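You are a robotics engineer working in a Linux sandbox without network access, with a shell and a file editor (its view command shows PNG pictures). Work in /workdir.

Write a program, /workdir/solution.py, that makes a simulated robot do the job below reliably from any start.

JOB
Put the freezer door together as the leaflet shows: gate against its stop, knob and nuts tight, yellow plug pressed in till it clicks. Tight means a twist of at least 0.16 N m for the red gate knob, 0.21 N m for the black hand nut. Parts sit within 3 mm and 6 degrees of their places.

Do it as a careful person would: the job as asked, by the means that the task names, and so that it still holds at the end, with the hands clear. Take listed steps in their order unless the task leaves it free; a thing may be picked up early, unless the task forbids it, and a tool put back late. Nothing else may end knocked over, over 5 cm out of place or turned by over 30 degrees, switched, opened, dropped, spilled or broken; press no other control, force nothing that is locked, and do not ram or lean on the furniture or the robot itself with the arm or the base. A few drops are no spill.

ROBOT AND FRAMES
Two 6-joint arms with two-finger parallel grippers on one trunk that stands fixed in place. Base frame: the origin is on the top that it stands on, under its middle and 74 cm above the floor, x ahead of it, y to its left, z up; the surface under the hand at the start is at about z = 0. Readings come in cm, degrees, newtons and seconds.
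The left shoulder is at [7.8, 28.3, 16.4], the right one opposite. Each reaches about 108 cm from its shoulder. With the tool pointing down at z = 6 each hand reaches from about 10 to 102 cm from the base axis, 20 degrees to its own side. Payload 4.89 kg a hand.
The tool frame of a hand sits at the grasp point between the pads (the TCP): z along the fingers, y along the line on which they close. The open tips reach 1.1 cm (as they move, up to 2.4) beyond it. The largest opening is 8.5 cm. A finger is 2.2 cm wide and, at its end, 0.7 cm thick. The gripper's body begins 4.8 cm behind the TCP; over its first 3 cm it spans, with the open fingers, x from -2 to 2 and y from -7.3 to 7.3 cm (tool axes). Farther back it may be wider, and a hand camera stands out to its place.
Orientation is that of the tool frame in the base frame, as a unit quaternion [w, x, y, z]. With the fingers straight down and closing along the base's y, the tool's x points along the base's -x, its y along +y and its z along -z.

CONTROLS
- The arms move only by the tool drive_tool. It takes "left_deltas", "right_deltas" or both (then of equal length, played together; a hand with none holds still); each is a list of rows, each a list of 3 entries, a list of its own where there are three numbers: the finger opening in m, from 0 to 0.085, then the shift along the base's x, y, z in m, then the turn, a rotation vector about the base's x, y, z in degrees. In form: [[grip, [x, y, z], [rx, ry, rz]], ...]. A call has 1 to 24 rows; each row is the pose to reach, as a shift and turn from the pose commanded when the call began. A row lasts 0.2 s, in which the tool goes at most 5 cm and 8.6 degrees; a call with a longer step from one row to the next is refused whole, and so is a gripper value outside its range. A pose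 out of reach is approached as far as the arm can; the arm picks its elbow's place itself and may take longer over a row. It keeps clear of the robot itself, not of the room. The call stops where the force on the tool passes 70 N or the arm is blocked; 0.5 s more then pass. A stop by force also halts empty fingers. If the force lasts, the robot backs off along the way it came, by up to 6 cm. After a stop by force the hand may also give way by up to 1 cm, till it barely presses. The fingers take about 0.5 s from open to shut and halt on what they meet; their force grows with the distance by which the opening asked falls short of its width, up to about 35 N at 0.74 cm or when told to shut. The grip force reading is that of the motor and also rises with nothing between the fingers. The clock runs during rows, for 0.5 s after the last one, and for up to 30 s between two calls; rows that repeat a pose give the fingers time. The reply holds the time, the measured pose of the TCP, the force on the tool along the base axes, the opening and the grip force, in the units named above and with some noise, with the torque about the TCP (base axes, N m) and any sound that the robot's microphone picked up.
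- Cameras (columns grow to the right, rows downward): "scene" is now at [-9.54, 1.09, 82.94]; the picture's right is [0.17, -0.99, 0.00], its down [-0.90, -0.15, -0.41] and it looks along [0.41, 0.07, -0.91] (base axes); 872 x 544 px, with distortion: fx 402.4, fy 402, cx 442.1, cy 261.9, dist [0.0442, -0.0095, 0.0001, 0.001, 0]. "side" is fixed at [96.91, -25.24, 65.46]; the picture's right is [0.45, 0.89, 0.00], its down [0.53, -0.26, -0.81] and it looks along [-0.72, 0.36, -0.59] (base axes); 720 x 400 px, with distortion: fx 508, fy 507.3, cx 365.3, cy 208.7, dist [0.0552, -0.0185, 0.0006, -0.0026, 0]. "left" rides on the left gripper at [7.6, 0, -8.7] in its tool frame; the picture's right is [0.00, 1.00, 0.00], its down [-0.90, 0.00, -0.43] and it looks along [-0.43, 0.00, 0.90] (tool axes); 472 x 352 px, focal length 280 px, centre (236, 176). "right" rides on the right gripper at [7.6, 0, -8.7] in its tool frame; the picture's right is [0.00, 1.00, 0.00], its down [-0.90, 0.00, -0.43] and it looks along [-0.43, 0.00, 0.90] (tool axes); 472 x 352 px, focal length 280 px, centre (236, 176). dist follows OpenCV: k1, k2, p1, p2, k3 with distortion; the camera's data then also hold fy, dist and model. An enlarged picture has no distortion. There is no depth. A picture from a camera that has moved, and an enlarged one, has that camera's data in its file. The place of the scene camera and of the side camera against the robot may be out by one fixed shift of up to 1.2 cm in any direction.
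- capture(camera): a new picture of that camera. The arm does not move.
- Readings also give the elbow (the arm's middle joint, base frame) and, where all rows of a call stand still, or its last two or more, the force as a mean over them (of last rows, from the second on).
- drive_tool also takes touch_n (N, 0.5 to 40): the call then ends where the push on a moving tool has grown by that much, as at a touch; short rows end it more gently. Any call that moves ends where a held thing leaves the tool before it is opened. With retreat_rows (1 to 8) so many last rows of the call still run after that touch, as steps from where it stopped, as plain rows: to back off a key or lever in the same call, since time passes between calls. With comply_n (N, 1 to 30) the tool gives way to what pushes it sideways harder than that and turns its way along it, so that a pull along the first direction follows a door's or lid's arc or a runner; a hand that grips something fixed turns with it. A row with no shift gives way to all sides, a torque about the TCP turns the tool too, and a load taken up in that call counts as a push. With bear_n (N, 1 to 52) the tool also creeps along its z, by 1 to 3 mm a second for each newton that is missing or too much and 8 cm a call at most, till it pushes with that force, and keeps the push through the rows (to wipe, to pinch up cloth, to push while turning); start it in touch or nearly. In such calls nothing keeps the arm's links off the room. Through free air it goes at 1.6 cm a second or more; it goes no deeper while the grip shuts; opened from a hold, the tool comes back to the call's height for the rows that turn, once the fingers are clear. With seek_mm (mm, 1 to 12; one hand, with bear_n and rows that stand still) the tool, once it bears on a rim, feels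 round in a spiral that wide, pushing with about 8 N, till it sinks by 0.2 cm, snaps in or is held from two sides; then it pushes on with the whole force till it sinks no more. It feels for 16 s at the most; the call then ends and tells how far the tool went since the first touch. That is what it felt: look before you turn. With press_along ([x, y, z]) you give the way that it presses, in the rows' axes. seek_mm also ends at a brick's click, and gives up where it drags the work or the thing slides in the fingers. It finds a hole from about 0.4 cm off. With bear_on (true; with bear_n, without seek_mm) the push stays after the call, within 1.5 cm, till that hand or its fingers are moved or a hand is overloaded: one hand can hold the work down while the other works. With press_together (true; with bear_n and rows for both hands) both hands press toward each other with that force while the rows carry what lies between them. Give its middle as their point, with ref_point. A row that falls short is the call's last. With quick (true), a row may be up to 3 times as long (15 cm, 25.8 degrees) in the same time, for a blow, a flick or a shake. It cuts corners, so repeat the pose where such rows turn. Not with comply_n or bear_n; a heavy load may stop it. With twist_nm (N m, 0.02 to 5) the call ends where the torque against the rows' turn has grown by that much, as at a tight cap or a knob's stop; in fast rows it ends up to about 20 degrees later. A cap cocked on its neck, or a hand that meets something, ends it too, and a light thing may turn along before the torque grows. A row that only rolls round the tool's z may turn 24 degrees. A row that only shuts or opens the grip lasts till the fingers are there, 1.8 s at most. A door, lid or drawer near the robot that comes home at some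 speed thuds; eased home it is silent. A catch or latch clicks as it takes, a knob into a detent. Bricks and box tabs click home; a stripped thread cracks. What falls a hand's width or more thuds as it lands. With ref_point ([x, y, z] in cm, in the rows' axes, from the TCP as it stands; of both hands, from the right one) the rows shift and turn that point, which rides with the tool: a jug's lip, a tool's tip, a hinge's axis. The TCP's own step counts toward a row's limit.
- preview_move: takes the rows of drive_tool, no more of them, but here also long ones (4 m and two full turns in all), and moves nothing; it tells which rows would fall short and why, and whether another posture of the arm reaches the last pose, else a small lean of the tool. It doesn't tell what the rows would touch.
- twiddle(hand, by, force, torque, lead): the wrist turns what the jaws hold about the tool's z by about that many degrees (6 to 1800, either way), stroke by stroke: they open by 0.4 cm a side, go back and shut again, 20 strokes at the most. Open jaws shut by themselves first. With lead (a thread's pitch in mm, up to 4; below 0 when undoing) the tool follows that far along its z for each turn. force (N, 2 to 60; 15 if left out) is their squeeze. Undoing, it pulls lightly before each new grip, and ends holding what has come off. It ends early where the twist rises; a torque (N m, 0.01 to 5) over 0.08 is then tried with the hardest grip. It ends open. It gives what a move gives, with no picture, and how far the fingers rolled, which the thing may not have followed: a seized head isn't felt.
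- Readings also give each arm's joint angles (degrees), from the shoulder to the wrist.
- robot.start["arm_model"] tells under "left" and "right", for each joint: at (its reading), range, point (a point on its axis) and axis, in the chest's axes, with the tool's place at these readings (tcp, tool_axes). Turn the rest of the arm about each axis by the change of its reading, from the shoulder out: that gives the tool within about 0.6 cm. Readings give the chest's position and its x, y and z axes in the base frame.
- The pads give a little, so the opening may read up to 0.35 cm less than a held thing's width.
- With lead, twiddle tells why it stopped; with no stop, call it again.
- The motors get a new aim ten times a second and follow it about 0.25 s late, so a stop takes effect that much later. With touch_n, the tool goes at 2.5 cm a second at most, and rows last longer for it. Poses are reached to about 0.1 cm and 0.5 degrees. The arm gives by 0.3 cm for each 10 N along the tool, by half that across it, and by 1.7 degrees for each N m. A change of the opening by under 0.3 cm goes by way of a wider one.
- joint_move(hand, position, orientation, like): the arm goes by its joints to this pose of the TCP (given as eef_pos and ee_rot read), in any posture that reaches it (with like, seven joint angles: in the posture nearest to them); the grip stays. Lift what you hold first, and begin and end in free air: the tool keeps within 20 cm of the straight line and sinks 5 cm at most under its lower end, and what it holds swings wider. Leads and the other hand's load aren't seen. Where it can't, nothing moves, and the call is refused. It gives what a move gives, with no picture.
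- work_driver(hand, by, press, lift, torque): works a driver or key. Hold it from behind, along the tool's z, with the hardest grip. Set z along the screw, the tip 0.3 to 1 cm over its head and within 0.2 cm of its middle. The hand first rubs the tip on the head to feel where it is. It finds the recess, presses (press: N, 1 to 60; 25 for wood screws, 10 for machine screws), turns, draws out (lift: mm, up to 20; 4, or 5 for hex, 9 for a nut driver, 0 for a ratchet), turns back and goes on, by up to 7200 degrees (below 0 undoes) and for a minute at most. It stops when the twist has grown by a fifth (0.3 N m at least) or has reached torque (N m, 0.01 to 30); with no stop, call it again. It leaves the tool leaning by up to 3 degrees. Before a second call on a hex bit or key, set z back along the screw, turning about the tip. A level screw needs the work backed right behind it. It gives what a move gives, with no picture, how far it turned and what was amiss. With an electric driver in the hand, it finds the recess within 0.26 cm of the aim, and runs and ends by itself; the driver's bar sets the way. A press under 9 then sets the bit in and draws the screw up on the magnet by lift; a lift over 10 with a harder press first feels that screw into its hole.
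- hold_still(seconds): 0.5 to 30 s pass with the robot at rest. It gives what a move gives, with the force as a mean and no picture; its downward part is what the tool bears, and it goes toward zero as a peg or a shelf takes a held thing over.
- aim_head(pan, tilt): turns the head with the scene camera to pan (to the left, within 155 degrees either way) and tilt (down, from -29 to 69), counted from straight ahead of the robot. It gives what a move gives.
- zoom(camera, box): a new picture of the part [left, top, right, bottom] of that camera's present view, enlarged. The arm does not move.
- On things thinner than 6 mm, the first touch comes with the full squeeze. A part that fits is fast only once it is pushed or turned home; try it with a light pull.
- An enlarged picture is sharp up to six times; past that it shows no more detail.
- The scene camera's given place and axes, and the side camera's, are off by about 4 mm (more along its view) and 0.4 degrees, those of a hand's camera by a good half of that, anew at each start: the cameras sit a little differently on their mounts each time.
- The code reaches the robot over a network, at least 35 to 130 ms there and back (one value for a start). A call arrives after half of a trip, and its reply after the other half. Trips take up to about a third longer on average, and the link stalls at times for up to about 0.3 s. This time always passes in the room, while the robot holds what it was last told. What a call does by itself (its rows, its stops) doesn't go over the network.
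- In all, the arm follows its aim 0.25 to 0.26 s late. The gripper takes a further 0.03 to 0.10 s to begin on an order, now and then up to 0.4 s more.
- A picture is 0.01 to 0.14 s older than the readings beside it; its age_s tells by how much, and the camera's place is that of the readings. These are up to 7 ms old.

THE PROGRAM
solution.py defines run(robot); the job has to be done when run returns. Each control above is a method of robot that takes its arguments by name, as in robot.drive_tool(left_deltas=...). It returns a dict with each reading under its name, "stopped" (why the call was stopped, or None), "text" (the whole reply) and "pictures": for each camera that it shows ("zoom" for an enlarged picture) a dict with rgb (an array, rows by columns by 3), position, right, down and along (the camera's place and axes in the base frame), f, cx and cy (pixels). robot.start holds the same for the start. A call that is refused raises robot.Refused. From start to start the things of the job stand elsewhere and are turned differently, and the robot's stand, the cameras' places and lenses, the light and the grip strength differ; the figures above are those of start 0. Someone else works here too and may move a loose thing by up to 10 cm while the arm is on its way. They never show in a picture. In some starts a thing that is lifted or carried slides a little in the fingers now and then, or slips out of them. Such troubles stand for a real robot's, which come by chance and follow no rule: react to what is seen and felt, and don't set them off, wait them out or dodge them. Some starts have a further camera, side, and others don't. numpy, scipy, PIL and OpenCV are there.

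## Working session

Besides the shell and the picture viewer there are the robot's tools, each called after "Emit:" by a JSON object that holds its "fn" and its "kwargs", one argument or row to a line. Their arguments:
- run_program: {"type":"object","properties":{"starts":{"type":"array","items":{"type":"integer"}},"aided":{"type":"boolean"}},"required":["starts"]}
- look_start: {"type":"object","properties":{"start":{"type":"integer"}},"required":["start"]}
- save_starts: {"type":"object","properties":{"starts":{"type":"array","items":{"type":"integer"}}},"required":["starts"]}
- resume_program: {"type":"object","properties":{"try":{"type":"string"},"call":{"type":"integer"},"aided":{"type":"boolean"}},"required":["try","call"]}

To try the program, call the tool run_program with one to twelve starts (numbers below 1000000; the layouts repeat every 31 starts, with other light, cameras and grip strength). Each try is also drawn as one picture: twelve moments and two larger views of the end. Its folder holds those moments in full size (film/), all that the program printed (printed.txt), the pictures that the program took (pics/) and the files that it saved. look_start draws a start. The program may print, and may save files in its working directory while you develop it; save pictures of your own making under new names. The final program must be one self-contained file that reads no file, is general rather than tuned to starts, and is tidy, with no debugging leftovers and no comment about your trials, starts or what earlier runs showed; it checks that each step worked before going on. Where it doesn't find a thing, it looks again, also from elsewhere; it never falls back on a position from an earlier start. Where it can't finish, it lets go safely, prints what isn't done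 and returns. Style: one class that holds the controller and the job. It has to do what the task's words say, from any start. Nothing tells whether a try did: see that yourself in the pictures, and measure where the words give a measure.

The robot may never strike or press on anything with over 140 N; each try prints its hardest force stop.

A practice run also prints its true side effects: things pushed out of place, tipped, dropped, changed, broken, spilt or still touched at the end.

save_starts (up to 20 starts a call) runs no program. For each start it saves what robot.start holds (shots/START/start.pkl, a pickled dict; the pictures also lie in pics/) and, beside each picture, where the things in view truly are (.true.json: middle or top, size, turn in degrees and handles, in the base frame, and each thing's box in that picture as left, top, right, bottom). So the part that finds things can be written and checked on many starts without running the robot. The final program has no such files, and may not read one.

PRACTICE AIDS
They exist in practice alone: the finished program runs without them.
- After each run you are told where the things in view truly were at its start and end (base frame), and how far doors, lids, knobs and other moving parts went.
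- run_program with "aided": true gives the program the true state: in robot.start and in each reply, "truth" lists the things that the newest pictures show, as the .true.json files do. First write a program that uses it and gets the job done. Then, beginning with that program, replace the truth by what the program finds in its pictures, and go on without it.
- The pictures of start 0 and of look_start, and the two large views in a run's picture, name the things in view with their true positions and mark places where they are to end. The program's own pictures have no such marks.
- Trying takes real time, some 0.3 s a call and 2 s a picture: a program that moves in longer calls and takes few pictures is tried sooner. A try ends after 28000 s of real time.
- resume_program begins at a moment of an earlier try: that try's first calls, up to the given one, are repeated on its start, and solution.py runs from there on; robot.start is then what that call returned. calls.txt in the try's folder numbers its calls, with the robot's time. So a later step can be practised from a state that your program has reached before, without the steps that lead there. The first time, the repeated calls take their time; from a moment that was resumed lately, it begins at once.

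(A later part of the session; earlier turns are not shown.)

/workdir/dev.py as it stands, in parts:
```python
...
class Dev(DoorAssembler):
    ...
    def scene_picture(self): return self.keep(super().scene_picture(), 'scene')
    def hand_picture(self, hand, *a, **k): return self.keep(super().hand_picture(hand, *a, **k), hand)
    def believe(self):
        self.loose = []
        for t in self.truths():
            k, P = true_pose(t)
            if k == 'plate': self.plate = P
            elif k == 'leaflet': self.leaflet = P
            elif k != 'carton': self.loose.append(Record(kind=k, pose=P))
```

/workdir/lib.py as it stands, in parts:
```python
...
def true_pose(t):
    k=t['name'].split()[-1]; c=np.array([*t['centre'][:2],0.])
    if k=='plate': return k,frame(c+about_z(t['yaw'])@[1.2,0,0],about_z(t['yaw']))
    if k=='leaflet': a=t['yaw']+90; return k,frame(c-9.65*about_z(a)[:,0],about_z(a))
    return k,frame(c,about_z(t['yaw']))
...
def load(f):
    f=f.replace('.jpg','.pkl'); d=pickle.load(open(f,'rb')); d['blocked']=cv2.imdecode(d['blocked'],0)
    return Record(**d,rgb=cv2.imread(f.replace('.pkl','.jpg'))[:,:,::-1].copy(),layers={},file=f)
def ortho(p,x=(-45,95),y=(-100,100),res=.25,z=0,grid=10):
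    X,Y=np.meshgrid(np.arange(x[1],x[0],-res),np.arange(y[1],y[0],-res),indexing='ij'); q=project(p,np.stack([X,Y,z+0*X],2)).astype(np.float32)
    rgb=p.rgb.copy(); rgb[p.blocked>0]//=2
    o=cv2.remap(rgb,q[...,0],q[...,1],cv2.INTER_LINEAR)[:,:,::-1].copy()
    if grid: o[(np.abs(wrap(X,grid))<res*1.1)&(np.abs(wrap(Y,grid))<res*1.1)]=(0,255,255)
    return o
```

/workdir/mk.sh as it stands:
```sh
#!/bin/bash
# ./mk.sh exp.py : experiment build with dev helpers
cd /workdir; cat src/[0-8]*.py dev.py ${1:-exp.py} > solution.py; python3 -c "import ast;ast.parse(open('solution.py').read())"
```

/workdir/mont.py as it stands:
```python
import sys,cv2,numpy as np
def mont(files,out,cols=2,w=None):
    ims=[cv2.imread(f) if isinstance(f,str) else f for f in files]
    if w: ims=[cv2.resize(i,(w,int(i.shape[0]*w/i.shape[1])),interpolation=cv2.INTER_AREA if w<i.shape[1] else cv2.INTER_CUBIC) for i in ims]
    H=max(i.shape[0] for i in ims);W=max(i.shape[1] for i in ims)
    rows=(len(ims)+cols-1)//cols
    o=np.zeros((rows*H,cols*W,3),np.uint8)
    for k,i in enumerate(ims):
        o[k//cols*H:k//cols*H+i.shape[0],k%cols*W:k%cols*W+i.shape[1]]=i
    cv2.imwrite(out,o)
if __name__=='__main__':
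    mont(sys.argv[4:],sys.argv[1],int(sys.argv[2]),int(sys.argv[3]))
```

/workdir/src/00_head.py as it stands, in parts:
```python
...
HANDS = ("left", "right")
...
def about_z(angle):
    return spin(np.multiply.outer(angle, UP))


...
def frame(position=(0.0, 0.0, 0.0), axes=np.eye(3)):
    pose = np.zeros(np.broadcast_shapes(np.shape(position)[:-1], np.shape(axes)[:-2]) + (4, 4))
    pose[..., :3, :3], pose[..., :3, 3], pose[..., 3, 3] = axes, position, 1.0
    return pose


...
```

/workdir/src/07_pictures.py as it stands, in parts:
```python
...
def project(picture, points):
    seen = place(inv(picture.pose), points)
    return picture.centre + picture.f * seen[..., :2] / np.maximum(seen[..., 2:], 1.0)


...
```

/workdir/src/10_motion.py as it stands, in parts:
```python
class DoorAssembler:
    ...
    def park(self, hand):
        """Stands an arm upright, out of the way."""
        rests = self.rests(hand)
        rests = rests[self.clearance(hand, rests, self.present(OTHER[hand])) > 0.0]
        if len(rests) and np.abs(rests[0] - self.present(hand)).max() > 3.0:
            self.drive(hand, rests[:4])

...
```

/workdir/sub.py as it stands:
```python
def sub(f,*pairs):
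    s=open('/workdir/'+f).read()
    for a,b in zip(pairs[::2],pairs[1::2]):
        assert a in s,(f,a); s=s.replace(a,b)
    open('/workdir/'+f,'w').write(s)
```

Emit:
{"fn": "run_program", "kwargs": {
  "starts": [0,1,3,4,5,6,7,8,9],
  "aided": true
}}

```text
start 0: the program ran to its end; ended at 83 s after 75 calls; force stops 0; side effects: none; picture: runs/023_start0/film.png
truly, at the start (base frame, cm): round steel door plate middle [32.1, 15.8, 4.0], turned -87.0 degrees; red port seal middle [7.3, 22.4, 0.8], turned -99.0 degrees; white slide gate middle [23.0, 38.2, 1.8], turned 171.0 degrees; pressure bar middle [12.8, -28.2, 0.6], turned -139.0 degrees; gate spring middle [15.5, -2.8, 1.0], turned -152.0 degrees; gate spring middle [15.4, 4.8, 1.0], turned 130.0 degrees; steel chute middle [38.2, 42.6, 2.5], turned 39.0 degrees; steel filler neck middle [40.5, -4.5, 2.4], turned 56.0 degrees; black hand nut middle [29.4, -8.4, 0.9], turned -106.0 degrees; black hand nut middle [34.8, -21.7, 0.9], turned 70.0 degrees; red gate knob middle [35.5, 34.7, 1.5], turned -7.0 degrees; yellow filler plug middle [44.4, -17.2, 1.4], turned -42.0 degrees; door leaflet middle [64.5, 14.0, 13.3], turned -90.0 degrees; glove carton middle [68.0, 61.0, 6.0], turned -95.0 degrees
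truly, at the end (base frame, cm): round steel door plate middle [32.1, 15.8, 4.0], turned -87.0 degrees; red port seal middle [7.3, 22.4, 0.8], turned -99.0 degrees; white slide gate middle [23.0, 38.2, 1.8], turned 171.0 degrees; pressure bar middle [12.8, -28.2, 0.6], turned -139.0 degrees; gate spring middle [15.5, -2.8, 1.0], turned -152.0 degrees; gate spring middle [15.4, 4.8, 1.0], turned 130.0 degrees; steel chute middle [38.2, 42.6, 2.5], turned 39.0 degrees; steel filler neck middle [40.5, -4.5, 2.4], turned 56.0 degrees; black hand nut middle [29.4, -8.4, 0.9], turned -106.0 degrees; black hand nut middle [34.8, -21.7, 0.9], turned 70.0 degrees; red gate knob middle [35.5, 34.7, 1.5], turned -7.0 degrees; yellow filler plug middle [44.4, -17.2, 1.4], turned -42.0 degrees
parked 30.21206045150757 8.4 11
end 118.8731141090393 83.3

start 1: the program ran to its end; ended at 95 s after 75 calls; force stops 0; side effects: none; picture: runs/023_start1/film.png
truly, at the start (base frame, cm): round steel door plate middle [30.5, -2.2, 4.0], turned -89.0 degrees; red port seal middle [41.6, 25.6, 0.8], turned -80.0 degrees; white slide gate middle [13.8, 26.9, 1.8], turned -132.0 degrees; pressure bar middle [7.1, -14.6, 0.6], turned -31.0 degrees; gate spring middle [12.4, 1.1, 1.0], turned 95.0 degrees; gate spring middle [43.4, -23.8, 1.0], turned -105.0 degrees; steel chute middle [40.3, 39.4, 2.5], turned 0.0 degrees; steel filler neck middle [50.2, -28.1, 2.4], turned 166.0 degrees; black hand nut middle [19.4, -36.7, 0.9], turned -51.0 degrees; black hand nut middle [42.6, -40.1, 0.9], turned -87.0 degrees; red gate knob middle [36.5, 14.8, 1.5], turned -125.0 degrees; yellow filler plug middle [36.1, -21.3, 1.4], turned 52.0 degrees; door leaflet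 middle [63.1, -2.5, 13.3], turned -90.0 degrees; glove carton middle [68.0, 46.0, 6.0], turned -95.0 degrees
truly, at the end (base frame, cm): round steel door plate middle [30.5, -2.2, 4.0], turned -89.0 degrees; red port seal middle [41.6, 25.6, 0.8], turned -80.0 degrees; white slide gate middle [13.8, 26.9, 1.8], turned -132.0 degrees; pressure bar middle [7.1, -14.6, 0.6], turned -31.0 degrees; gate spring middle [12.4, 1.1, 1.0], turned 95.0 degrees; gate spring middle [43.4, -23.8, 1.0], turned -105.0 degrees; steel chute middle [40.3, 39.4, 2.5], turned 0.0 degrees; steel filler neck middle [50.2, -28.1, 2.4], turned 166.0 degrees; black hand nut middle [19.4, -36.7, 0.9], turned -51.0 degrees; black hand nut middle [42.6, -40.1, 0.9], turned -87.0 degrees; red gate knob middle [36.5, 14.8, 1.5], turned -125.0 degrees; yellow filler plug middle [36.1, -21.3, 1.4], turned 52.0 degrees
parked 25.720522165298462 7.7 11
end 120.51165509223938 94.9

start 3: the program ran to its end; ended at 96 s after 83 calls; force stops 0; side effects: none; picture: runs/023_start3/film.png
truly, at the start (base frame, cm): round steel door plate middle [29.6, -6.1, 4.0], turned -95.0 degrees; red port seal middle [26.2, 34.3, 0.8], turned 86.0 degrees; white slide gate middle [9.7, 26.7, 1.8], turned 152.0 degrees; pressure bar middle [16.3, -35.4, 0.6], turned -102.0 degrees; gate spring middle [42.0, -25.8, 1.0], turned -110.0 degrees; gate spring middle [12.6, 0.8, 1.0], turned -107.0 degrees; steel chute middle [37.2, 24.5, 2.5], turned 7.0 degrees; steel filler neck middle [1.5, -27.6, 2.4], turned -53.0 degrees; black hand nut middle [23.2, -43.6, 0.9], turned 121.0 degrees; black hand nut middle [29.6, -42.2, 0.9], turned 95.0 degrees; red gate knob middle [31.5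, 18.8, 1.5], turned -51.0 degrees; yellow filler plug middle [38.5, -36.2, 1.4], turned -82.0 degrees; door leaflet middle [57.7, -15.0, 13.3], turned -93.0 degrees
truly, at the end (base frame, cm): round steel door plate middle [29.6, -6.1, 4.0], turned -95.0 degrees; red port seal middle [26.2, 34.3, 0.8], turned 86.0 degrees; white slide gate middle [9.7, 26.7, 1.8], turned 152.0 degrees; pressure bar middle [16.3, -35.4, 0.6], turned -102.0 degrees; gate spring middle [42.0, -25.8, 1.0], turned -110.0 degrees; gate spring middle [12.6, 0.8, 1.0], turned -107.0 degrees; steel chute middle [37.2, 24.5, 2.5], turned 7.0 degrees; steel filler neck middle [1.5, -27.6, 2.4], turned -53.0 degrees; black hand nut middle [23.2, -43.6, 0.9], turned 121.0 degrees; black hand nut middle [29.6, -42.2, 0.9], turned 95.0 degrees; red gate knob middle [31.5, 18.8, 1.5], turned -51.0 degrees; yellow filler plug middle [38.5, -36.2, 1.4], turned -82.0 degrees
parked 26.24051260948181 7.6 11
end 123.1447582244873 96.1

start 4: the program ran to its end; ended at 85 s after 74 calls; force stops 0; side effects: none; picture: runs/023_start4/film.png
truly, at the start (base frame, cm): round steel door plate middle [24.4, 2.1, 4.0], turned 179.0 degrees; red port seal middle [43.5, 18.6, 0.8], turned -100.0 degrees; white slide gate middle [21.2, 40.8, 1.8], turned 63.0 degrees; pressure bar middle [24.4, -33.2, 0.6], turned 6.0 degrees; gate spring middle [11.4, -13.0, 1.0], turned -143.0 degrees; gate spring middle [44.7, 0.1, 1.0], turned 42.0 degrees; steel chute middle [42.3, 36.7, 2.5], turned -149.0 degrees; steel filler neck middle [45.2, -20.3, 2.4], turned -42.0 degrees; black hand nut middle [14.8, -24.9, 0.9], turned -172.0 degrees; black hand nut middle [23.2, -23.4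, 0.9], turned -96.0 degrees; red gate knob middle [20.0, 21.4, 1.5], turned -123.0 degrees; yellow filler plug middle [28.4, -16.0, 1.4], turned 68.0 degrees; door leaflet middle [62.3, 4.7, 13.3], turned -95.0 degrees
truly, at the end (base frame, cm): round steel door plate middle [24.4, 2.1, 4.0], turned 179.0 degrees; red port seal middle [43.5, 18.6, 0.8], turned -100.0 degrees; white slide gate middle [21.2, 40.8, 1.8], turned 63.0 degrees; pressure bar middle [24.4, -33.2, 0.6], turned 6.0 degrees; gate spring middle [11.4, -13.0, 1.0], turned -143.0 degrees; gate spring middle [44.7, 0.1, 1.0], turned 42.0 degrees; steel chute middle [42.3, 36.7, 2.5], turned -149.0 degrees; steel filler neck middle [45.2, -20.3, 2.4], turned -42.0 degrees; black hand nut middle [14.8, -24.9, 0.9], turned -172.0 degrees; black hand nut middle [23.2, -23.4, 0.9], turned -96.0 degrees; red gate knob middle [20.0, 21.4, 1.5], turned -123.0 degrees; yellow filler plug middle [28.4, -16.0, 1.4], turned 68.0 degrees
parked 31.3071928024292 8.8 11
end 119.60056328773499 84.7

start 5: the program ran to its end; ended at 89 s after 76 calls; force stops 0; side effects: none; picture: runs/023_start5/film.png
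truly, at the start (base frame, cm): round steel door plate middle [30.5, -0.7, 4.0], turned 9.0 degrees; red port seal middle [16.0, 20.9, 0.8], turned -50.0 degrees; white slide gate middle [27.8, 34.7, 1.8], turned -59.0 degrees; pressure bar middle [19.3, -23.3, 0.6], turned -92.0 degrees; gate spring middle [9.6, -21.3, 1.0], turned 117.0 degrees; gate spring middle [7.3, -30.1, 1.0], turned 24.0 degrees; steel chute middle [50.9, 17.5, 2.5], turned -133.0 degrees; steel filler neck middle [30.9, -22.6, 2.4], turned 140.0 degrees; black hand nut middle [31.1, -33.0, 0.9], turned 99.0 degrees; black hand nut middle [40.1, -36.5, 0.9], turned -97.0 degrees; red gate knob middle [31.9, 17.3, 1.5], turned -94.0 degrees; yellow filler plug middle [45.1, -25.0, 1.4], turned -140.0 degrees; door leaflet middle [62.3, -11.4, 13.3], turned -90.0 degrees
truly, at the end (base frame, cm): round steel door plate middle [30.5, -0.7, 4.0], turned 9.0 degrees; red port seal middle [16.0, 20.9, 0.8], turned -50.0 degrees; white slide gate middle [27.8, 34.7, 1.8], turned -59.0 degrees; pressure bar middle [19.3, -23.3, 0.6], turned -92.0 degrees; gate spring middle [9.6, -21.3, 1.0], turned 117.0 degrees; gate spring middle [7.3, -30.1, 1.0], turned 24.0 degrees; steel chute middle [50.9, 17.5, 2.5], turned -133.0 degrees; steel filler neck middle [30.9, -22.6, 2.4], turned 140.0 degrees; black hand nut middle [31.1, -33.0, 0.9], turned 99.0 degrees; black hand nut middle [40.1, -36.5, 0.9], turned -97.0 degrees; red gate knob middle [31.9, 17.3, 1.5], turned -94.0 degrees; yellow filler plug middle [45.1, -25.0, 1.4], turned -140.0 degrees
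parked 30.444204092025757 8.5 11
end 126.55645656585693 88.9

start 6: the program ran to its end; ended at 105 s after 78 calls; force stops 0; side effects: none; picture: runs/023_start6/film.png
truly, at the start (base frame, cm): round steel door plate middle [34.3, -4.0, 4.0], turned -86.0 degrees; red port seal middle [46.4, 20.6, 0.8], turned 86.0 degrees; white slide gate middle [19.4, 18.6, 1.8], turned 10.0 degrees; pressure bar middle [1.8, -13.3, 0.6], turned 118.0 degrees; gate spring middle [46.1, -24.8, 1.0], turned -126.0 degrees; gate spring middle [12.4, -9.8, 1.0], turned 77.0 degrees; steel chute middle [21.2, 36.7, 2.5], turned -10.0 degrees; steel filler neck middle [36.1, -37.4, 2.4], turned 171.0 degrees; black hand nut middle [24.6, -42.1, 0.9], turned 64.0 degrees; black hand nut middle [34.1, -29.4, 0.9], turned 150.0 degrees; red gate knob middle [30.9, 17.1, 1.5], turned 49.0 degrees; yellow filler plug middle [40.3, -22.5, 1.4], turned -10.0 degrees; door leaflet middle [63.8, -3.4, 13.3], turned -85.0 degrees; glove carton middle [68.0, 46.0, 6.0], turned -95.0 degrees
truly, at the end (base frame, cm): round steel door plate middle [34.3, -4.0, 4.0], turned -86.0 degrees; red port seal middle [46.4, 20.6, 0.8], turned 86.0 degrees; white slide gate middle [19.4, 18.6, 1.8], turned 10.0 degrees; pressure bar middle [1.8, -13.3, 0.6], turned 118.0 degrees; gate spring middle [46.1, -24.8, 1.0], turned -126.0 degrees; gate spring middle [12.4, -9.8, 1.0], turned 77.0 degrees; steel chute middle [21.2, 36.7, 2.5], turned -10.0 degrees; steel filler neck middle [36.1, -37.4, 2.4], turned 171.0 degrees; black hand nut middle [24.6, -42.1, 0.9], turned 64.0 degrees; black hand nut middle [34.1, -29.4, 0.9], turned 150.0 degrees; red gate knob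 middle [30.9, 17.1, 1.5], turned 49.0 degrees; yellow filler plug middle [40.3, -22.5, 1.4], turned -10.0 degrees
parked 28.814071655273438 9.2 11
end 131.57065224647522 105.1

start 7: the program ran to its end; ended at 110 s after 81 calls; force stops 0; side effects: none; picture: runs/023_start7/film.png
truly, at the start (base frame, cm): round steel door plate middle [30.6, 4.5, 4.0], turned -89.0 degrees; red port seal middle [3.3, 10.2, 0.8], turned 48.0 degrees; white slide gate middle [33.8, 46.3, 1.8], turned 37.0 degrees; pressure bar middle [27.9, -23.6, 0.6], turned 92.0 degrees; gate spring middle [9.5, -5.8, 1.0], turned -71.0 degrees; gate spring middle [45.7, -1.0, 1.0], turned -132.0 degrees; steel chute middle [3.8, 27.9, 2.5], turned 134.0 degrees; steel filler neck middle [44.3, -18.2, 2.4], turned -66.0 degrees; black hand nut middle [19.1, -30.7, 0.9], turned 37.0 degrees; black hand nut middle [38.5, -28.5, 0.9], turned -55.0 degrees; red gate knob middle [31.9, 25.7, 1.5], turned -141.0 degrees; yellow filler plug middle [36.1, -18.1, 1.4], turned -75.0 degrees; door leaflet middle [61.8, 3.0, 13.3], turned -99.0 degrees; glove carton middle [68.0, 51.0, 6.0], turned -95.0 degrees
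truly, at the end (base frame, cm): round steel door plate middle [30.6, 4.5, 4.0], turned -89.0 degrees; red port seal middle [3.3, 10.2, 0.8], turned 48.0 degrees; white slide gate middle [33.8, 46.3, 1.8], turned 37.0 degrees; pressure bar middle [27.9, -23.6, 0.6], turned 92.0 degrees; gate spring middle [9.5, -5.8, 1.0], turned -71.0 degrees; gate spring middle [45.7, -1.0, 1.0], turned -132.0 degrees; steel chute middle [3.8, 27.9, 2.5], turned 134.0 degrees; steel filler neck middle [44.3, -18.2, 2.4], turned -66.0 degrees; black hand nut middle [19.1, -30.7, 0.9], turned 37.0 degrees; black hand nut middle [38.5, -28.5, 0.9], turned -55.0 degrees; red gate knob middle [31.9, 25.7, 1.5], turned -141.0 degrees; yellow filler plug middle [36.1, -18.1, 1.4], turned -75.0 degrees
parked 28.822832584381104 8.4 11
end 141.16294384002686 110.4

start 8: the program ran to its end; ended at 88 s after 75 calls; force stops 0; side effects: none; picture: runs/023_start8/film.png
truly, at the start (base frame, cm): round steel door plate middle [29.2, 1.4, 4.0], turned -91.0 degrees; red port seal middle [49.2, 21.9, 0.8], turned -92.0 degrees; white slide gate middle [24.0, 26.0, 1.8], turned 67.0 degrees; pressure bar middle [14.0, -28.5, 0.6], turned 110.0 degrees; gate spring middle [29.8, -17.8, 1.0], turned 107.0 degrees; gate spring middle [21.7, -21.3, 1.0], turned 2.0 degrees; steel chute middle [44.6, 1.7, 2.5], turned -81.0 degrees; steel filler neck middle [44.8, -17.6, 2.4], turned -84.0 degrees; black hand nut middle [32.6, -25.6, 0.9], turned -31.0 degrees; black hand nut middle [43.1, -35.4, 0.9], turned -72.0 degrees; red gate knob middle [35.2, 20.7, 1.5], turned -33.0 degrees; yellow filler plug middle [34.1, -34.1, 1.4], turned -134.0 degrees; door leaflet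 middle [61.9, -9.4, 13.3], turned -83.0 degrees
truly, at the end (base frame, cm): round steel door plate middle [29.2, 1.4, 4.0], turned -91.0 degrees; red port seal middle [49.2, 21.9, 0.8], turned -92.0 degrees; white slide gate middle [24.0, 26.0, 1.8], turned 67.0 degrees; pressure bar middle [14.0, -28.5, 0.6], turned 110.0 degrees; gate spring middle [29.8, -17.8, 1.0], turned 107.0 degrees; gate spring middle [21.7, -21.3, 1.0], turned 2.0 degrees; steel chute middle [44.6, 1.7, 2.5], turned -81.0 degrees; steel filler neck middle [44.8, -17.6, 2.4], turned -84.0 degrees; black hand nut middle [32.6, -25.6, 0.9], turned -31.0 degrees; black hand nut middle [43.1, -35.4, 0.9], turned -72.0 degrees; red gate knob middle [35.2, 20.7, 1.5], turned -33.0 degrees; yellow filler plug middle [34.1, -34.1, 1.4], turned -134.0 degrees
parked 23.850465059280396 8.6 11
end 109.35470199584961 88.2

start 9: the program ran to its end; ended at 92 s after 76 calls; force stops 0; side effects: none; picture: runs/023_start9/film.png
truly, at the start (base frame, cm): round steel door plate middle [30.0, -4.8, 4.0], turned -90.0 degrees; red port seal middle [9.4, -5.6, 0.8], turned -145.0 degrees; white slide gate middle [17.8, 17.2, 1.8], turned -65.0 degrees; pressure bar middle [23.7, -27.2, 0.6], turned 164.0 degrees; gate spring middle [40.5, -48.6, 1.0], turned 14.0 degrees; gate spring middle [23.8, -37.5, 1.0], turned 84.0 degrees; steel chute middle [33.3, 19.5, 2.5], turned -170.0 degrees; steel filler neck middle [46.9, -17.3, 2.4], turned -148.0 degrees; black hand nut middle [38.6, -35.6, 0.9], turned -66.0 degrees; black hand nut middle [32.2, -39.8, 0.9], turned 18.0 degrees; red gate knob middle [30.5, 12.5, 1.5], turned -89.0 degrees; yellow filler plug middle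 [38.5, -23.9, 1.4], turned -39.0 degrees; door leaflet middle [63.5, -6.5, 13.3], turned -90.0 degrees
truly, at the end (base frame, cm): round steel door plate middle [30.0, -4.8, 4.0], turned -90.0 degrees; red port seal middle [9.4, -5.6, 0.8], turned -145.0 degrees; white slide gate middle [17.8, 17.2, 1.8], turned -65.0 degrees; pressure bar middle [23.7, -27.2, 0.6], turned 164.0 degrees; gate spring middle [40.5, -48.6, 1.0], turned 14.0 degrees; gate spring middle [23.8, -37.5, 1.0], turned 84.0 degrees; steel chute middle [33.3, 19.5, 2.5], turned -170.0 degrees; steel filler neck middle [46.9, -17.3, 2.4], turned -148.0 degrees; black hand nut middle [38.6, -35.6, 0.9], turned -66.0 degrees; black hand nut middle [32.2, -39.8, 0.9], turned 18.0 degrees; red gate knob middle [30.5, 12.5, 1.5], turned -89.0 degrees; yellow filler plug middle [38.5, -23.9, 1.4], turned -39.0 degrees
parked 30.54759907722473 9.1 11
end 127.88882398605347 92.2
```

```bash
cd /workdir && cat > exp.py <<'E'
def run(robot):
    d = Dev(robot); d.believe()
    if d.leaflet is None: d.leaflet = frame([-7, 14, 0], about_z(172.))
    for h in HANDS: d.park(h)
    d.tag = 'parked'; d.scene_picture()
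    for h in HANDS: d.hand_picture(h)
E
./mk.sh
```

```text
(no output)
```

Emit:
{"fn": "run_program", "kwargs": {
  "starts": [2,10,11,12,13,15,16,17,18,20],
  "aided": true
}}

```text
start 2: the program ran to its end; ended at 11 s after 15 calls; force stops 0; side effects: none; picture: runs/024_start2/film.png
truly, at the start (base frame, cm): round steel door plate middle [29.5, 3.6, 4.0], turned -2.0 degrees; red port seal middle [7.2, -26.1, 0.8], turned -17.0 degrees; white slide gate middle [36.6, -19.0, 1.8], turned 169.0 degrees; pressure bar middle [3.6, 26.8, 0.6], turned -166.0 degrees; gate spring middle [9.2, 1.1, 1.0], turned 133.0 degrees; gate spring middle [22.2, 26.4, 1.0], turned -176.0 degrees; steel chute middle [29.9, -29.3, 2.5], turned -2.0 degrees; steel filler neck middle [25.1, 43.4, 2.4], turned 53.0 degrees; black hand nut middle [31.2, 31.0, 0.9], turned -150.0 degrees; black hand nut middle [15.9, 25.2, 0.9], turned -6.0 degrees; red gate knob middle [-0.4, -15.2, 1.5], turned -63.0 degrees; yellow filler plug middle [8.0, 7.4, 1.4], turned -165.0 degrees
truly, at the end (base frame, cm): round steel door plate middle [29.5, 3.6, 4.0], turned -2.0 degrees; red port seal middle [7.2, -26.1, 0.8], turned -17.0 degrees; white slide gate middle [36.6, -19.0, 1.8], turned 169.0 degrees; pressure bar middle [3.6, 26.8, 0.6], turned -166.0 degrees; gate spring middle [9.2, 1.1, 1.0], turned 133.0 degrees; gate spring middle [22.2, 26.4, 1.0], turned -176.0 degrees; steel chute middle [29.9, -29.3, 2.5], turned -2.0 degrees; steel filler neck middle [25.1, 43.4, 2.4], turned 53.0 degrees; black hand nut middle [31.2, 31.0, 0.9], turned -150.0 degrees; black hand nut middle [15.9, 25.2, 0.9], turned -6.0 degrees; red gate knob middle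 [-0.4, -15.2, 1.5], turned -63.0 degrees; yellow filler plug middle [8.0, 7.4, 1.4], turned -165.0 degrees

start 10: the program ran to its end; ended at 11 s after 15 calls; force stops 0; side effects: none; picture: runs/024_start10/film.png
truly, at the start (base frame, cm): round steel door plate middle [37.4, 4.9, 4.0], turned 83.0 degrees; red port seal middle [13.1, 11.3, 0.8], turned 144.0 degrees; white slide gate middle [39.5, 31.9, 1.8], turned -176.0 degrees; pressure bar middle [7.7, -16.4, 0.6], turned 95.0 degrees; gate spring middle [37.8, -29.6, 1.0], turned 42.0 degrees; gate spring middle [34.6, -26.1, 1.0], turned -178.0 degrees; steel chute middle [16.9, 30.3, 2.5], turned 51.0 degrees; steel filler neck middle [14.4, -2.1, 2.4], turned -127.0 degrees; black hand nut middle [24.0, -19.6, 0.9], turned 75.0 degrees; black hand nut middle [36.5, -40.2, 0.9], turned 84.0 degrees; red gate knob middle [28.7, 28.7, 1.5], turned -158.0 degrees; yellow filler plug middle [47.0, -20.5, 1.4], turned 123.0 degrees; door leaflet middle [65.1, 1.5, 13.3], turned -88.0 degrees
truly, at the end (base frame, cm): round steel door plate middle [37.4, 4.9, 4.0], turned 83.0 degrees; red port seal middle [13.1, 11.3, 0.8], turned 144.0 degrees; white slide gate middle [39.5, 31.9, 1.8], turned -176.0 degrees; pressure bar middle [7.7, -16.4, 0.6], turned 95.0 degrees; gate spring middle [37.8, -29.6, 1.0], turned 42.0 degrees; gate spring middle [34.6, -26.1, 1.0], turned -178.0 degrees; steel chute middle [16.9, 30.3, 2.5], turned 51.0 degrees; steel filler neck middle [14.4, -2.1, 2.4], turned -127.0 degrees; black hand nut middle [24.0, -19.6, 0.9], turned 75.0 degrees; black hand nut middle [36.5, -40.2, 0.9], turned 84.0 degrees; red gate knob middle [28.7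, 28.7, 1.5], turned -158.0 degrees; yellow filler plug middle [47.0, -20.5, 1.4], turned 123.0 degrees

start 11: the program ran to its end; ended at 10 s after 15 calls; force stops 0; side effects: none; picture: runs/024_start11/film.png
truly, at the start (base frame, cm): round steel door plate middle [26.2, -5.8, 4.0], turned 180.0 degrees; red port seal middle [44.6, 16.4, 0.8], turned 36.0 degrees; white slide gate middle [19.9, 29.5, 1.8], turned 159.0 degrees; pressure bar middle [5.2, -15.8, 0.6], turned -135.0 degrees; gate spring middle [12.9, -28.7, 1.0], turned 162.0 degrees; gate spring middle [27.7, -25.0, 1.0], turned 156.0 degrees; steel chute middle [14.6, 16.6, 2.5], turned 59.0 degrees; steel filler neck middle [27.4, -49.8, 2.4], turned 168.0 degrees; black hand nut middle [32.2, -26.5, 0.9], turned -17.0 degrees; black hand nut middle [43.2, -45.6, 0.9], turned 103.0 degrees; red gate knob middle [25.4, 16.9, 1.5], turned 152.0 degrees; yellow filler plug middle [43.5, -25.7, 1.4], turned 84.0 degrees; door leaflet middle [62.7, -9.9, 13.3], turned -85.0 degrees
truly, at the end (base frame, cm): round steel door plate middle [26.2, -5.8, 4.0], turned 180.0 degrees; red port seal middle [44.6, 16.4, 0.8], turned 36.0 degrees; white slide gate middle [19.9, 29.5, 1.8], turned 159.0 degrees; pressure bar middle [5.2, -15.8, 0.6], turned -135.0 degrees; gate spring middle [12.9, -28.7, 1.0], turned 162.0 degrees; gate spring middle [27.7, -25.0, 1.0], turned 156.0 degrees; steel chute middle [14.6, 16.6, 2.5], turned 59.0 degrees; steel filler neck middle [27.4, -49.8, 2.4], turned 168.0 degrees; black hand nut middle [32.2, -26.5, 0.9], turned -17.0 degrees; black hand nut middle [43.2, -45.6, 0.9], turned 103.0 degrees; red gate knob middle [25.4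, 16.9, 1.5], turned 152.0 degrees; yellow filler plug middle [43.5, -25.7, 1.4], turned 84.0 degrees

start 12: the program ran to its end; ended at 10 s after 15 calls; force stops 0; side effects: none; picture: runs/024_start12/film.png
truly, at the start (base frame, cm): round steel door plate middle [28.8, -5.9, 4.0], turned -90.0 degrees; red port seal middle [20.0, 13.6, 0.8], turned -87.0 degrees; white slide gate middle [3.1, 18.6, 1.8], turned 59.0 degrees; pressure bar middle [3.0, -21.3, 0.6], turned 2.0 degrees; gate spring middle [12.9, -20.7, 1.0], turned 80.0 degrees; gate spring middle [9.6, 3.2, 1.0], turned 34.0 degrees; steel chute middle [34.8, 26.1, 2.5], turned 79.0 degrees; steel filler neck middle [32.9, -35.6, 2.4], turned 95.0 degrees; black hand nut middle [24.8, -28.9, 0.9], turned 176.0 degrees; black hand nut middle [33.7, -45.7, 0.9], turned 164.0 degrees; red gate knob middle [40.4, 14.5, 1.5], turned -99.0 degrees; yellow filler plug middle [37.6, -28.9, 1.4], turned -102.0 degrees; door leaflet middle [58.1, -4.1, 13.3], turned -85.0 degrees
truly, at the end (base frame, cm): round steel door plate middle [28.8, -5.9, 4.0], turned -90.0 degrees; red port seal middle [20.0, 13.6, 0.8], turned -87.0 degrees; white slide gate middle [3.1, 18.6, 1.8], turned 59.0 degrees; pressure bar middle [3.0, -21.3, 0.6], turned 2.0 degrees; gate spring middle [12.9, -20.7, 1.0], turned 80.0 degrees; gate spring middle [9.6, 3.2, 1.0], turned 34.0 degrees; steel chute middle [34.8, 26.1, 2.5], turned 79.0 degrees; steel filler neck middle [32.9, -35.6, 2.4], turned 95.0 degrees; black hand nut middle [24.8, -28.9, 0.9], turned 176.0 degrees; black hand nut middle [33.7, -45.7, 0.9], turned 164.0 degrees; red gate knob middle [40.4, 14.5, 1.5], turned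 -99.0 degrees; yellow filler plug middle [37.6, -28.9, 1.4], turned -102.0 degrees

start 13: the program ran to its end; ended at 11 s after 15 calls; force stops 0; side effects: none; picture: runs/024_start13/film.png
truly, at the start (base frame, cm): round steel door plate middle [28.2, -5.3, 4.0], turned 93.0 degrees; red port seal middle [22.5, 36.0, 0.8], turned 157.0 degrees; white slide gate middle [9.4, 21.8, 1.8], turned 100.0 degrees; pressure bar middle [9.7, -28.2, 0.6], turned 122.0 degrees; gate spring middle [27.1, -24.5, 1.0], turned -46.0 degrees; gate spring middle [17.8, -25.7, 1.0], turned -61.0 degrees; steel chute middle [27.7, 26.3, 2.5], turned 103.0 degrees; steel filler neck middle [18.6, -47.1, 2.4], turned 52.0 degrees; black hand nut middle [28.3, -39.8, 0.9], turned -67.0 degrees; black hand nut middle [24.9, -33.7, 0.9], turned 129.0 degrees; red gate knob middle [22.6, 15.8, 1.5], turned 66.0 degrees; yellow filler plug middle [47.7, -34.2, 1.4], turned 135.0 degrees; door leaflet middle [57.9, 1.4, 13.3], turned -83.0 degrees; glove carton middle [63.0, 41.0, 6.0], turned -95.0 degrees
truly, at the end (base frame, cm): round steel door plate middle [28.2, -5.3, 4.0], turned 93.0 degrees; red port seal middle [22.5, 36.0, 0.8], turned 157.0 degrees; white slide gate middle [9.4, 21.8, 1.8], turned 100.0 degrees; pressure bar middle [9.7, -28.2, 0.6], turned 122.0 degrees; gate spring middle [27.1, -24.5, 1.0], turned -46.0 degrees; gate spring middle [17.8, -25.7, 1.0], turned -61.0 degrees; steel chute middle [27.7, 26.3, 2.5], turned 103.0 degrees; steel filler neck middle [18.6, -47.1, 2.4], turned 52.0 degrees; black hand nut middle [28.3, -39.8, 0.9], turned -67.0 degrees; black hand nut middle [24.9, -33.7, 0.9], turned 129.0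 degrees; red gate knob middle [22.6, 15.8, 1.5], turned 66.0 degrees; yellow filler plug middle [47.7, -34.2, 1.4], turned 135.0 degrees

start 15: the program ran to its end; ended at 10 s after 15 calls; force stops 0; side effects: none; picture: runs/024_start15/film.png
truly, at the start (base frame, cm): round steel door plate middle [30.0, 5.2, 4.0], turned -90.0 degrees; red port seal middle [10.8, 21.7, 0.8], turned 168.0 degrees; white slide gate middle [26.9, 25.7, 1.8], turned -67.0 degrees; pressure bar middle [30.4, -20.8, 0.6], turned 54.0 degrees; gate spring middle [8.7, 6.2, 1.0], turned -146.0 degrees; gate spring middle [44.6, 7.1, 1.0], turned 72.0 degrees; steel chute middle [46.2, 25.7, 2.5], turned 8.0 degrees; steel filler neck middle [11.3, -8.5, 2.4], turned 42.0 degrees; black hand nut middle [10.6, -30.1, 0.9], turned 90.0 degrees; black hand nut middle [26.5, -36.5, 0.9], turned 143.0 degrees; red gate knob middle [38.4, 27.2, 1.5], turned -158.0 degrees; yellow filler plug middle [42.9, -27.9, 1.4], turned -90.0 degrees; door leaflet middle [62.5, 0.3, 13.3], turned -88.0 degrees; glove carton middle [68.0, 51.0, 6.0], turned -95.0 degrees
truly, at the end (base frame, cm): round steel door plate middle [30.0, 5.2, 4.0], turned -90.0 degrees; red port seal middle [10.8, 21.7, 0.8], turned 168.0 degrees; white slide gate middle [26.9, 25.7, 1.8], turned -67.0 degrees; pressure bar middle [30.4, -20.8, 0.6], turned 54.0 degrees; gate spring middle [8.7, 6.2, 1.0], turned -146.0 degrees; gate spring middle [44.6, 7.1, 1.0], turned 72.0 degrees; steel chute middle [46.2, 25.7, 2.5], turned 8.0 degrees; steel filler neck middle [11.3, -8.5, 2.4], turned 42.0 degrees; black hand nut middle [10.6, -30.1, 0.9], turned 90.0 degrees; black hand nut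 middle [26.5, -36.5, 0.9], turned 143.0 degrees; red gate knob middle [38.4, 27.2, 1.5], turned -158.0 degrees; yellow filler plug middle [42.9, -27.9, 1.4], turned -90.0 degrees

start 16: the program ran to its end; ended at 10 s after 15 calls; force stops 0; side effects: none; picture: runs/024_start16/film.png
truly, at the start (base frame, cm): round steel door plate middle [28.6, 11.3, 4.0], turned -97.0 degrees; red port seal middle [41.8, 34.1, 0.8], turned -121.0 degrees; white slide gate middle [20.3, 37.7, 1.8], turned -107.0 degrees; pressure bar middle [48.9, -19.8, 0.6], turned -97.0 degrees; gate spring middle [36.2, -26.3, 1.0], turned -137.0 degrees; gate spring middle [27.9, -8.2, 1.0], turned -71.0 degrees; steel chute middle [32.6, 49.7, 2.5], turned -156.0 degrees; steel filler neck middle [22.2, -29.0, 2.4], turned 26.0 degrees; black hand nut middle [25.4, -14.5, 0.9], turned 10.0 degrees; black hand nut middle [37.3, -15.7, 0.9], turned -92.0 degrees; red gate knob middle [21.4, 29.4, 1.5], turned -117.0 degrees; yellow filler plug middle [39.5, -9.0, 1.4], turned 137.0 degrees; glove carton middle [68.0, 56.0, 6.0], turned -95.0 degrees; door leaflet middle [59.9, 15.8, 13.3], turned -89.0 degrees
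truly, at the end (base frame, cm): round steel door plate middle [28.6, 11.3, 4.0], turned -97.0 degrees; red port seal middle [41.8, 34.1, 0.8], turned -121.0 degrees; white slide gate middle [20.3, 37.7, 1.8], turned -107.0 degrees; pressure bar middle [48.9, -19.8, 0.6], turned -97.0 degrees; gate spring middle [36.2, -26.3, 1.0], turned -137.0 degrees; gate spring middle [27.9, -8.2, 1.0], turned -71.0 degrees; steel chute middle [32.6, 49.7, 2.5], turned -156.0 degrees; steel filler neck middle [22.2, -29.0, 2.4], turned 26.0 degrees; black hand nut middle [25.4, -14.5, 0.9], turned 10.0 degrees; black hand nut middle [37.3, -15.7, 0.9], turned -92.0 degrees; red gate knob middle [21.4, 29.4, 1.5], turned -117.0 degrees; yellow filler plug middle [39.5, -9.0, 1.4], turned 137.0 degrees

start 17: the program ran to its end; ended at 11 s after 15 calls; force stops 0; side effects: none; picture: runs/024_start17/film.png
truly, at the start (base frame, cm): round steel door plate middle [25.5, 3.3, 4.0], turned -93.0 degrees; red port seal middle [14.7, 23.9, 0.8], turned 168.0 degrees; white slide gate middle [36.0, 36.8, 1.8], turned -122.0 degrees; pressure bar middle [8.7, -26.2, 0.6], turned -150.0 degrees; gate spring middle [23.2, -17.9, 1.0], turned -168.0 degrees; gate spring middle [36.4, -36.5, 1.0], turned -10.0 degrees; steel chute middle [42.7, 25.0, 2.5], turned -133.0 degrees; steel filler neck middle [46.4, -19.0, 2.4], turned -90.0 degrees; black hand nut middle [30.7, -20.6, 0.9], turned -83.0 degrees; black hand nut middle [26.6, -30.7, 0.9], turned -161.0 degrees; red gate knob middle [33.3, 25.5, 1.5], turned -21.0 degrees; yellow filler plug middle [37.7, -25.4, 1.4], turned -83.0 degrees; door leaflet middle [62.9, 12.0, 13.3], turned -95.0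 degrees
truly, at the end (base frame, cm): round steel door plate middle [25.5, 3.3, 4.0], turned -93.0 degrees; red port seal middle [14.7, 23.9, 0.8], turned 168.0 degrees; white slide gate middle [36.0, 36.8, 1.8], turned -122.0 degrees; pressure bar middle [8.7, -26.2, 0.6], turned -150.0 degrees; gate spring middle [23.2, -17.9, 1.0], turned -168.0 degrees; gate spring middle [36.4, -36.5, 1.0], turned -10.0 degrees; steel chute middle [42.7, 25.0, 2.5], turned -133.0 degrees; steel filler neck middle [46.4, -19.0, 2.4], turned -90.0 degrees; black hand nut middle [30.7, -20.6, 0.9], turned -83.0 degrees; black hand nut middle [26.6, -30.7, 0.9], turned -161.0 degrees; red gate knob middle [33.3, 25.5, 1.5], turned -21.0 degrees; yellow filler plug middle [37.7, -25.4, 1.4], turned -83.0 degrees

start 18: the program ran to its end; ended at 11 s after 15 calls; force stops 0; side effects: none; picture: runs/024_start18/film.png
truly, at the start (base frame, cm): round steel door plate middle [25.0, -3.6, 4.0], turned -90.0 degrees; red port seal middle [14.0, 17.8, 0.8], turned -145.0 degrees; white slide gate middle [4.8, 28.6, 1.8], turned 67.0 degrees; pressure bar middle [4.1, -29.8, 0.6], turned 32.0 degrees; gate spring middle [35.0, -22.4, 1.0], turned -88.0 degrees; gate spring middle [40.1, -10.9, 1.0], turned -141.0 degrees; steel chute middle [32.3, 33.1, 2.5], turned -81.0 degrees; steel filler neck middle [4.8, -11.1, 2.4], turned 146.0 degrees; black hand nut middle [19.6, -25.8, 0.9], turned -79.0 degrees; black hand nut middle [24.6, -22.6, 0.9], turned 90.0 degrees; red gate knob middle [23.0, 14.0, 1.5], turned -95.0 degrees; yellow filler plug middle [30.3, -20.9, 1.4], turned 88.0 degrees; door leaflet middle [55.5, -7.8, 13.3], turned -99.0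 degrees; glove carton middle [63.0, 46.0, 6.0], turned -95.0 degrees
truly, at the end (base frame, cm): round steel door plate middle [25.0, -3.6, 4.0], turned -90.0 degrees; red port seal middle [14.0, 17.8, 0.8], turned -145.0 degrees; white slide gate middle [4.8, 28.6, 1.8], turned 67.0 degrees; pressure bar middle [4.1, -29.8, 0.6], turned 32.0 degrees; gate spring middle [35.0, -22.4, 1.0], turned -88.0 degrees; gate spring middle [40.1, -10.9, 1.0], turned -141.0 degrees; steel chute middle [32.3, 33.1, 2.5], turned -81.0 degrees; steel filler neck middle [4.8, -11.1, 2.4], turned 146.0 degrees; black hand nut middle [19.6, -25.8, 0.9], turned -79.0 degrees; black hand nut middle [24.6, -22.6, 0.9], turned 90.0 degrees; red gate knob middle [23.0, 14.0, 1.5], turned -95.0 degrees; yellow filler plug middle [30.3, -20.9, 1.4], turned 88.0 degrees

start 20: the program ran to its end; ended at 10 s after 15 calls; force stops 0; side effects: none; picture: runs/024_start20/film.png
truly, at the start (base frame, cm): round steel door plate middle [29.3, 0.1, 4.0], turned -92.0 degrees; red port seal middle [28.2, 24.1, 0.8], turned 18.0 degrees; white slide gate middle [8.7, 28.7, 1.8], turned 51.0 degrees; pressure bar middle [27.7, -21.3, 0.6], turned 35.0 degrees; gate spring middle [49.6, -1.4, 1.0], turned -139.0 degrees; gate spring middle [11.6, -7.4, 1.0], turned -23.0 degrees; steel chute middle [43.9, 19.1, 2.5], turned 15.0 degrees; steel filler neck middle [47.2, 5.2, 2.4], turned -177.0 degrees; black hand nut middle [24.6, -29.9, 0.9], turned -57.0 degrees; black hand nut middle [41.4, -32.6, 0.9], turned -100.0 degrees; red gate knob middle [38.2, 30.7, 1.5], turned -40.0 degrees; yellow filler plug middle [41.3, -24.8, 1.4], turned -110.0 degrees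; door leaflet middle [62.8, -6.5, 13.3], turned -91.0 degrees
truly, at the end (base frame, cm): round steel door plate middle [29.3, 0.1, 4.0], turned -92.0 degrees; red port seal middle [28.2, 24.1, 0.8], turned 18.0 degrees; white slide gate middle [8.7, 28.7, 1.8], turned 51.0 degrees; pressure bar middle [27.7, -21.3, 0.6], turned 35.0 degrees; gate spring middle [49.6, -1.4, 1.0], turned -139.0 degrees; gate spring middle [11.6, -7.4, 1.0], turned -23.0 degrees; steel chute middle [43.9, 19.1, 2.5], turned 15.0 degrees; steel filler neck middle [47.2, 5.2, 2.4], turned -177.0 degrees; black hand nut middle [24.6, -29.9, 0.9], turned -57.0 degrees; black hand nut middle [41.4, -32.6, 0.9], turned -100.0 degrees; red gate knob middle [38.2, 30.7, 1.5], turned -40.0 degrees; yellow filler plug middle [41.3, -24.8, 1.4], turned -110.0 degrees
```

```bash
cd /workdir
python3 - <<'E'
from lib import *
import mont
F={}
for f in sorted(glob.glob('runs/02[234]*/p*scene_parked.pkl')): F[int(f.split('start')[1].split('/')[0])]=f
pickle.dump(F,open('scenes.pkl','wb'))
mont.mont([ortho(load(F[s]),x=(-10,60),y=(-85,85),res=.33) for s in range(21)],'/tmp/m.png',3)
E
```

```text
(no output)
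```

View /tmp/m.png

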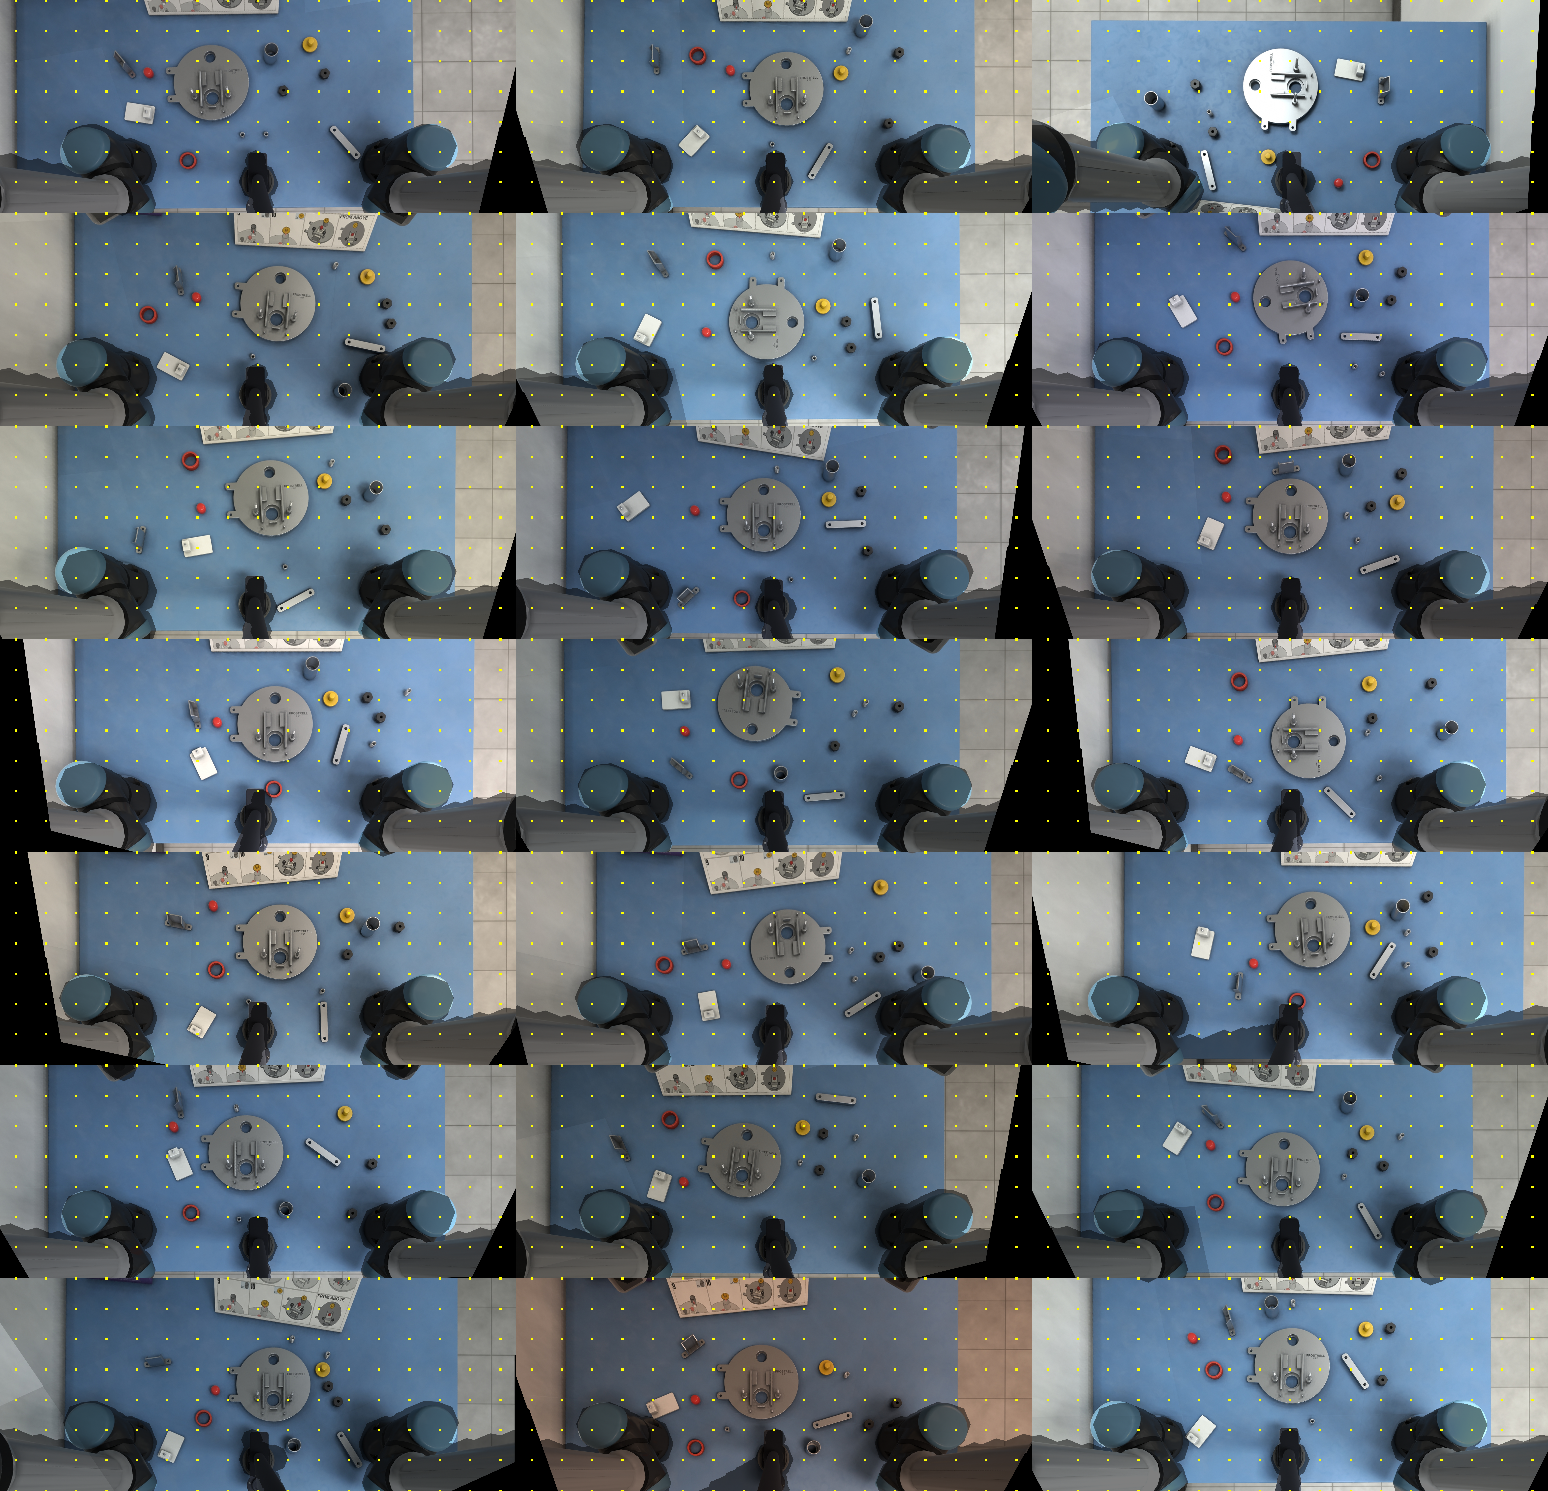

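```bash
cd /workdir && python3 - <<'E'
from lib import *
import mont
F=pickle.load(open('scenes.pkl','rb')); ims=[]
for s in (0,2,4,9,13,16,19,20):
    p=load(F[s])
    for t in sorted(p.truth,key=lambda t:t['name']):
        k,P=true_pose(t)
        if k in('chute','neck','spring','nut','knob','gate'):
            u=project(p,np.array(t['centre'])).round().astype(int); ims.append(cv2.resize(p.rgb[u[1]-65:u[1]+65,u[0]-65:u[0]+65,::-1],(195,195)))
mont.mont(ims,'/tmp/m.png',8)
fs=[f for s in ('022_start19','022_start2','023_start4') for k in ('chute','neck','spring','nut','seal','bar') for f in glob.glob(f'runs/{s}/p*{k}.jpg')[:1]]
mont.mont(fs,'/tmp/m2.png',6,290)
E
```

```text
(no output)
```

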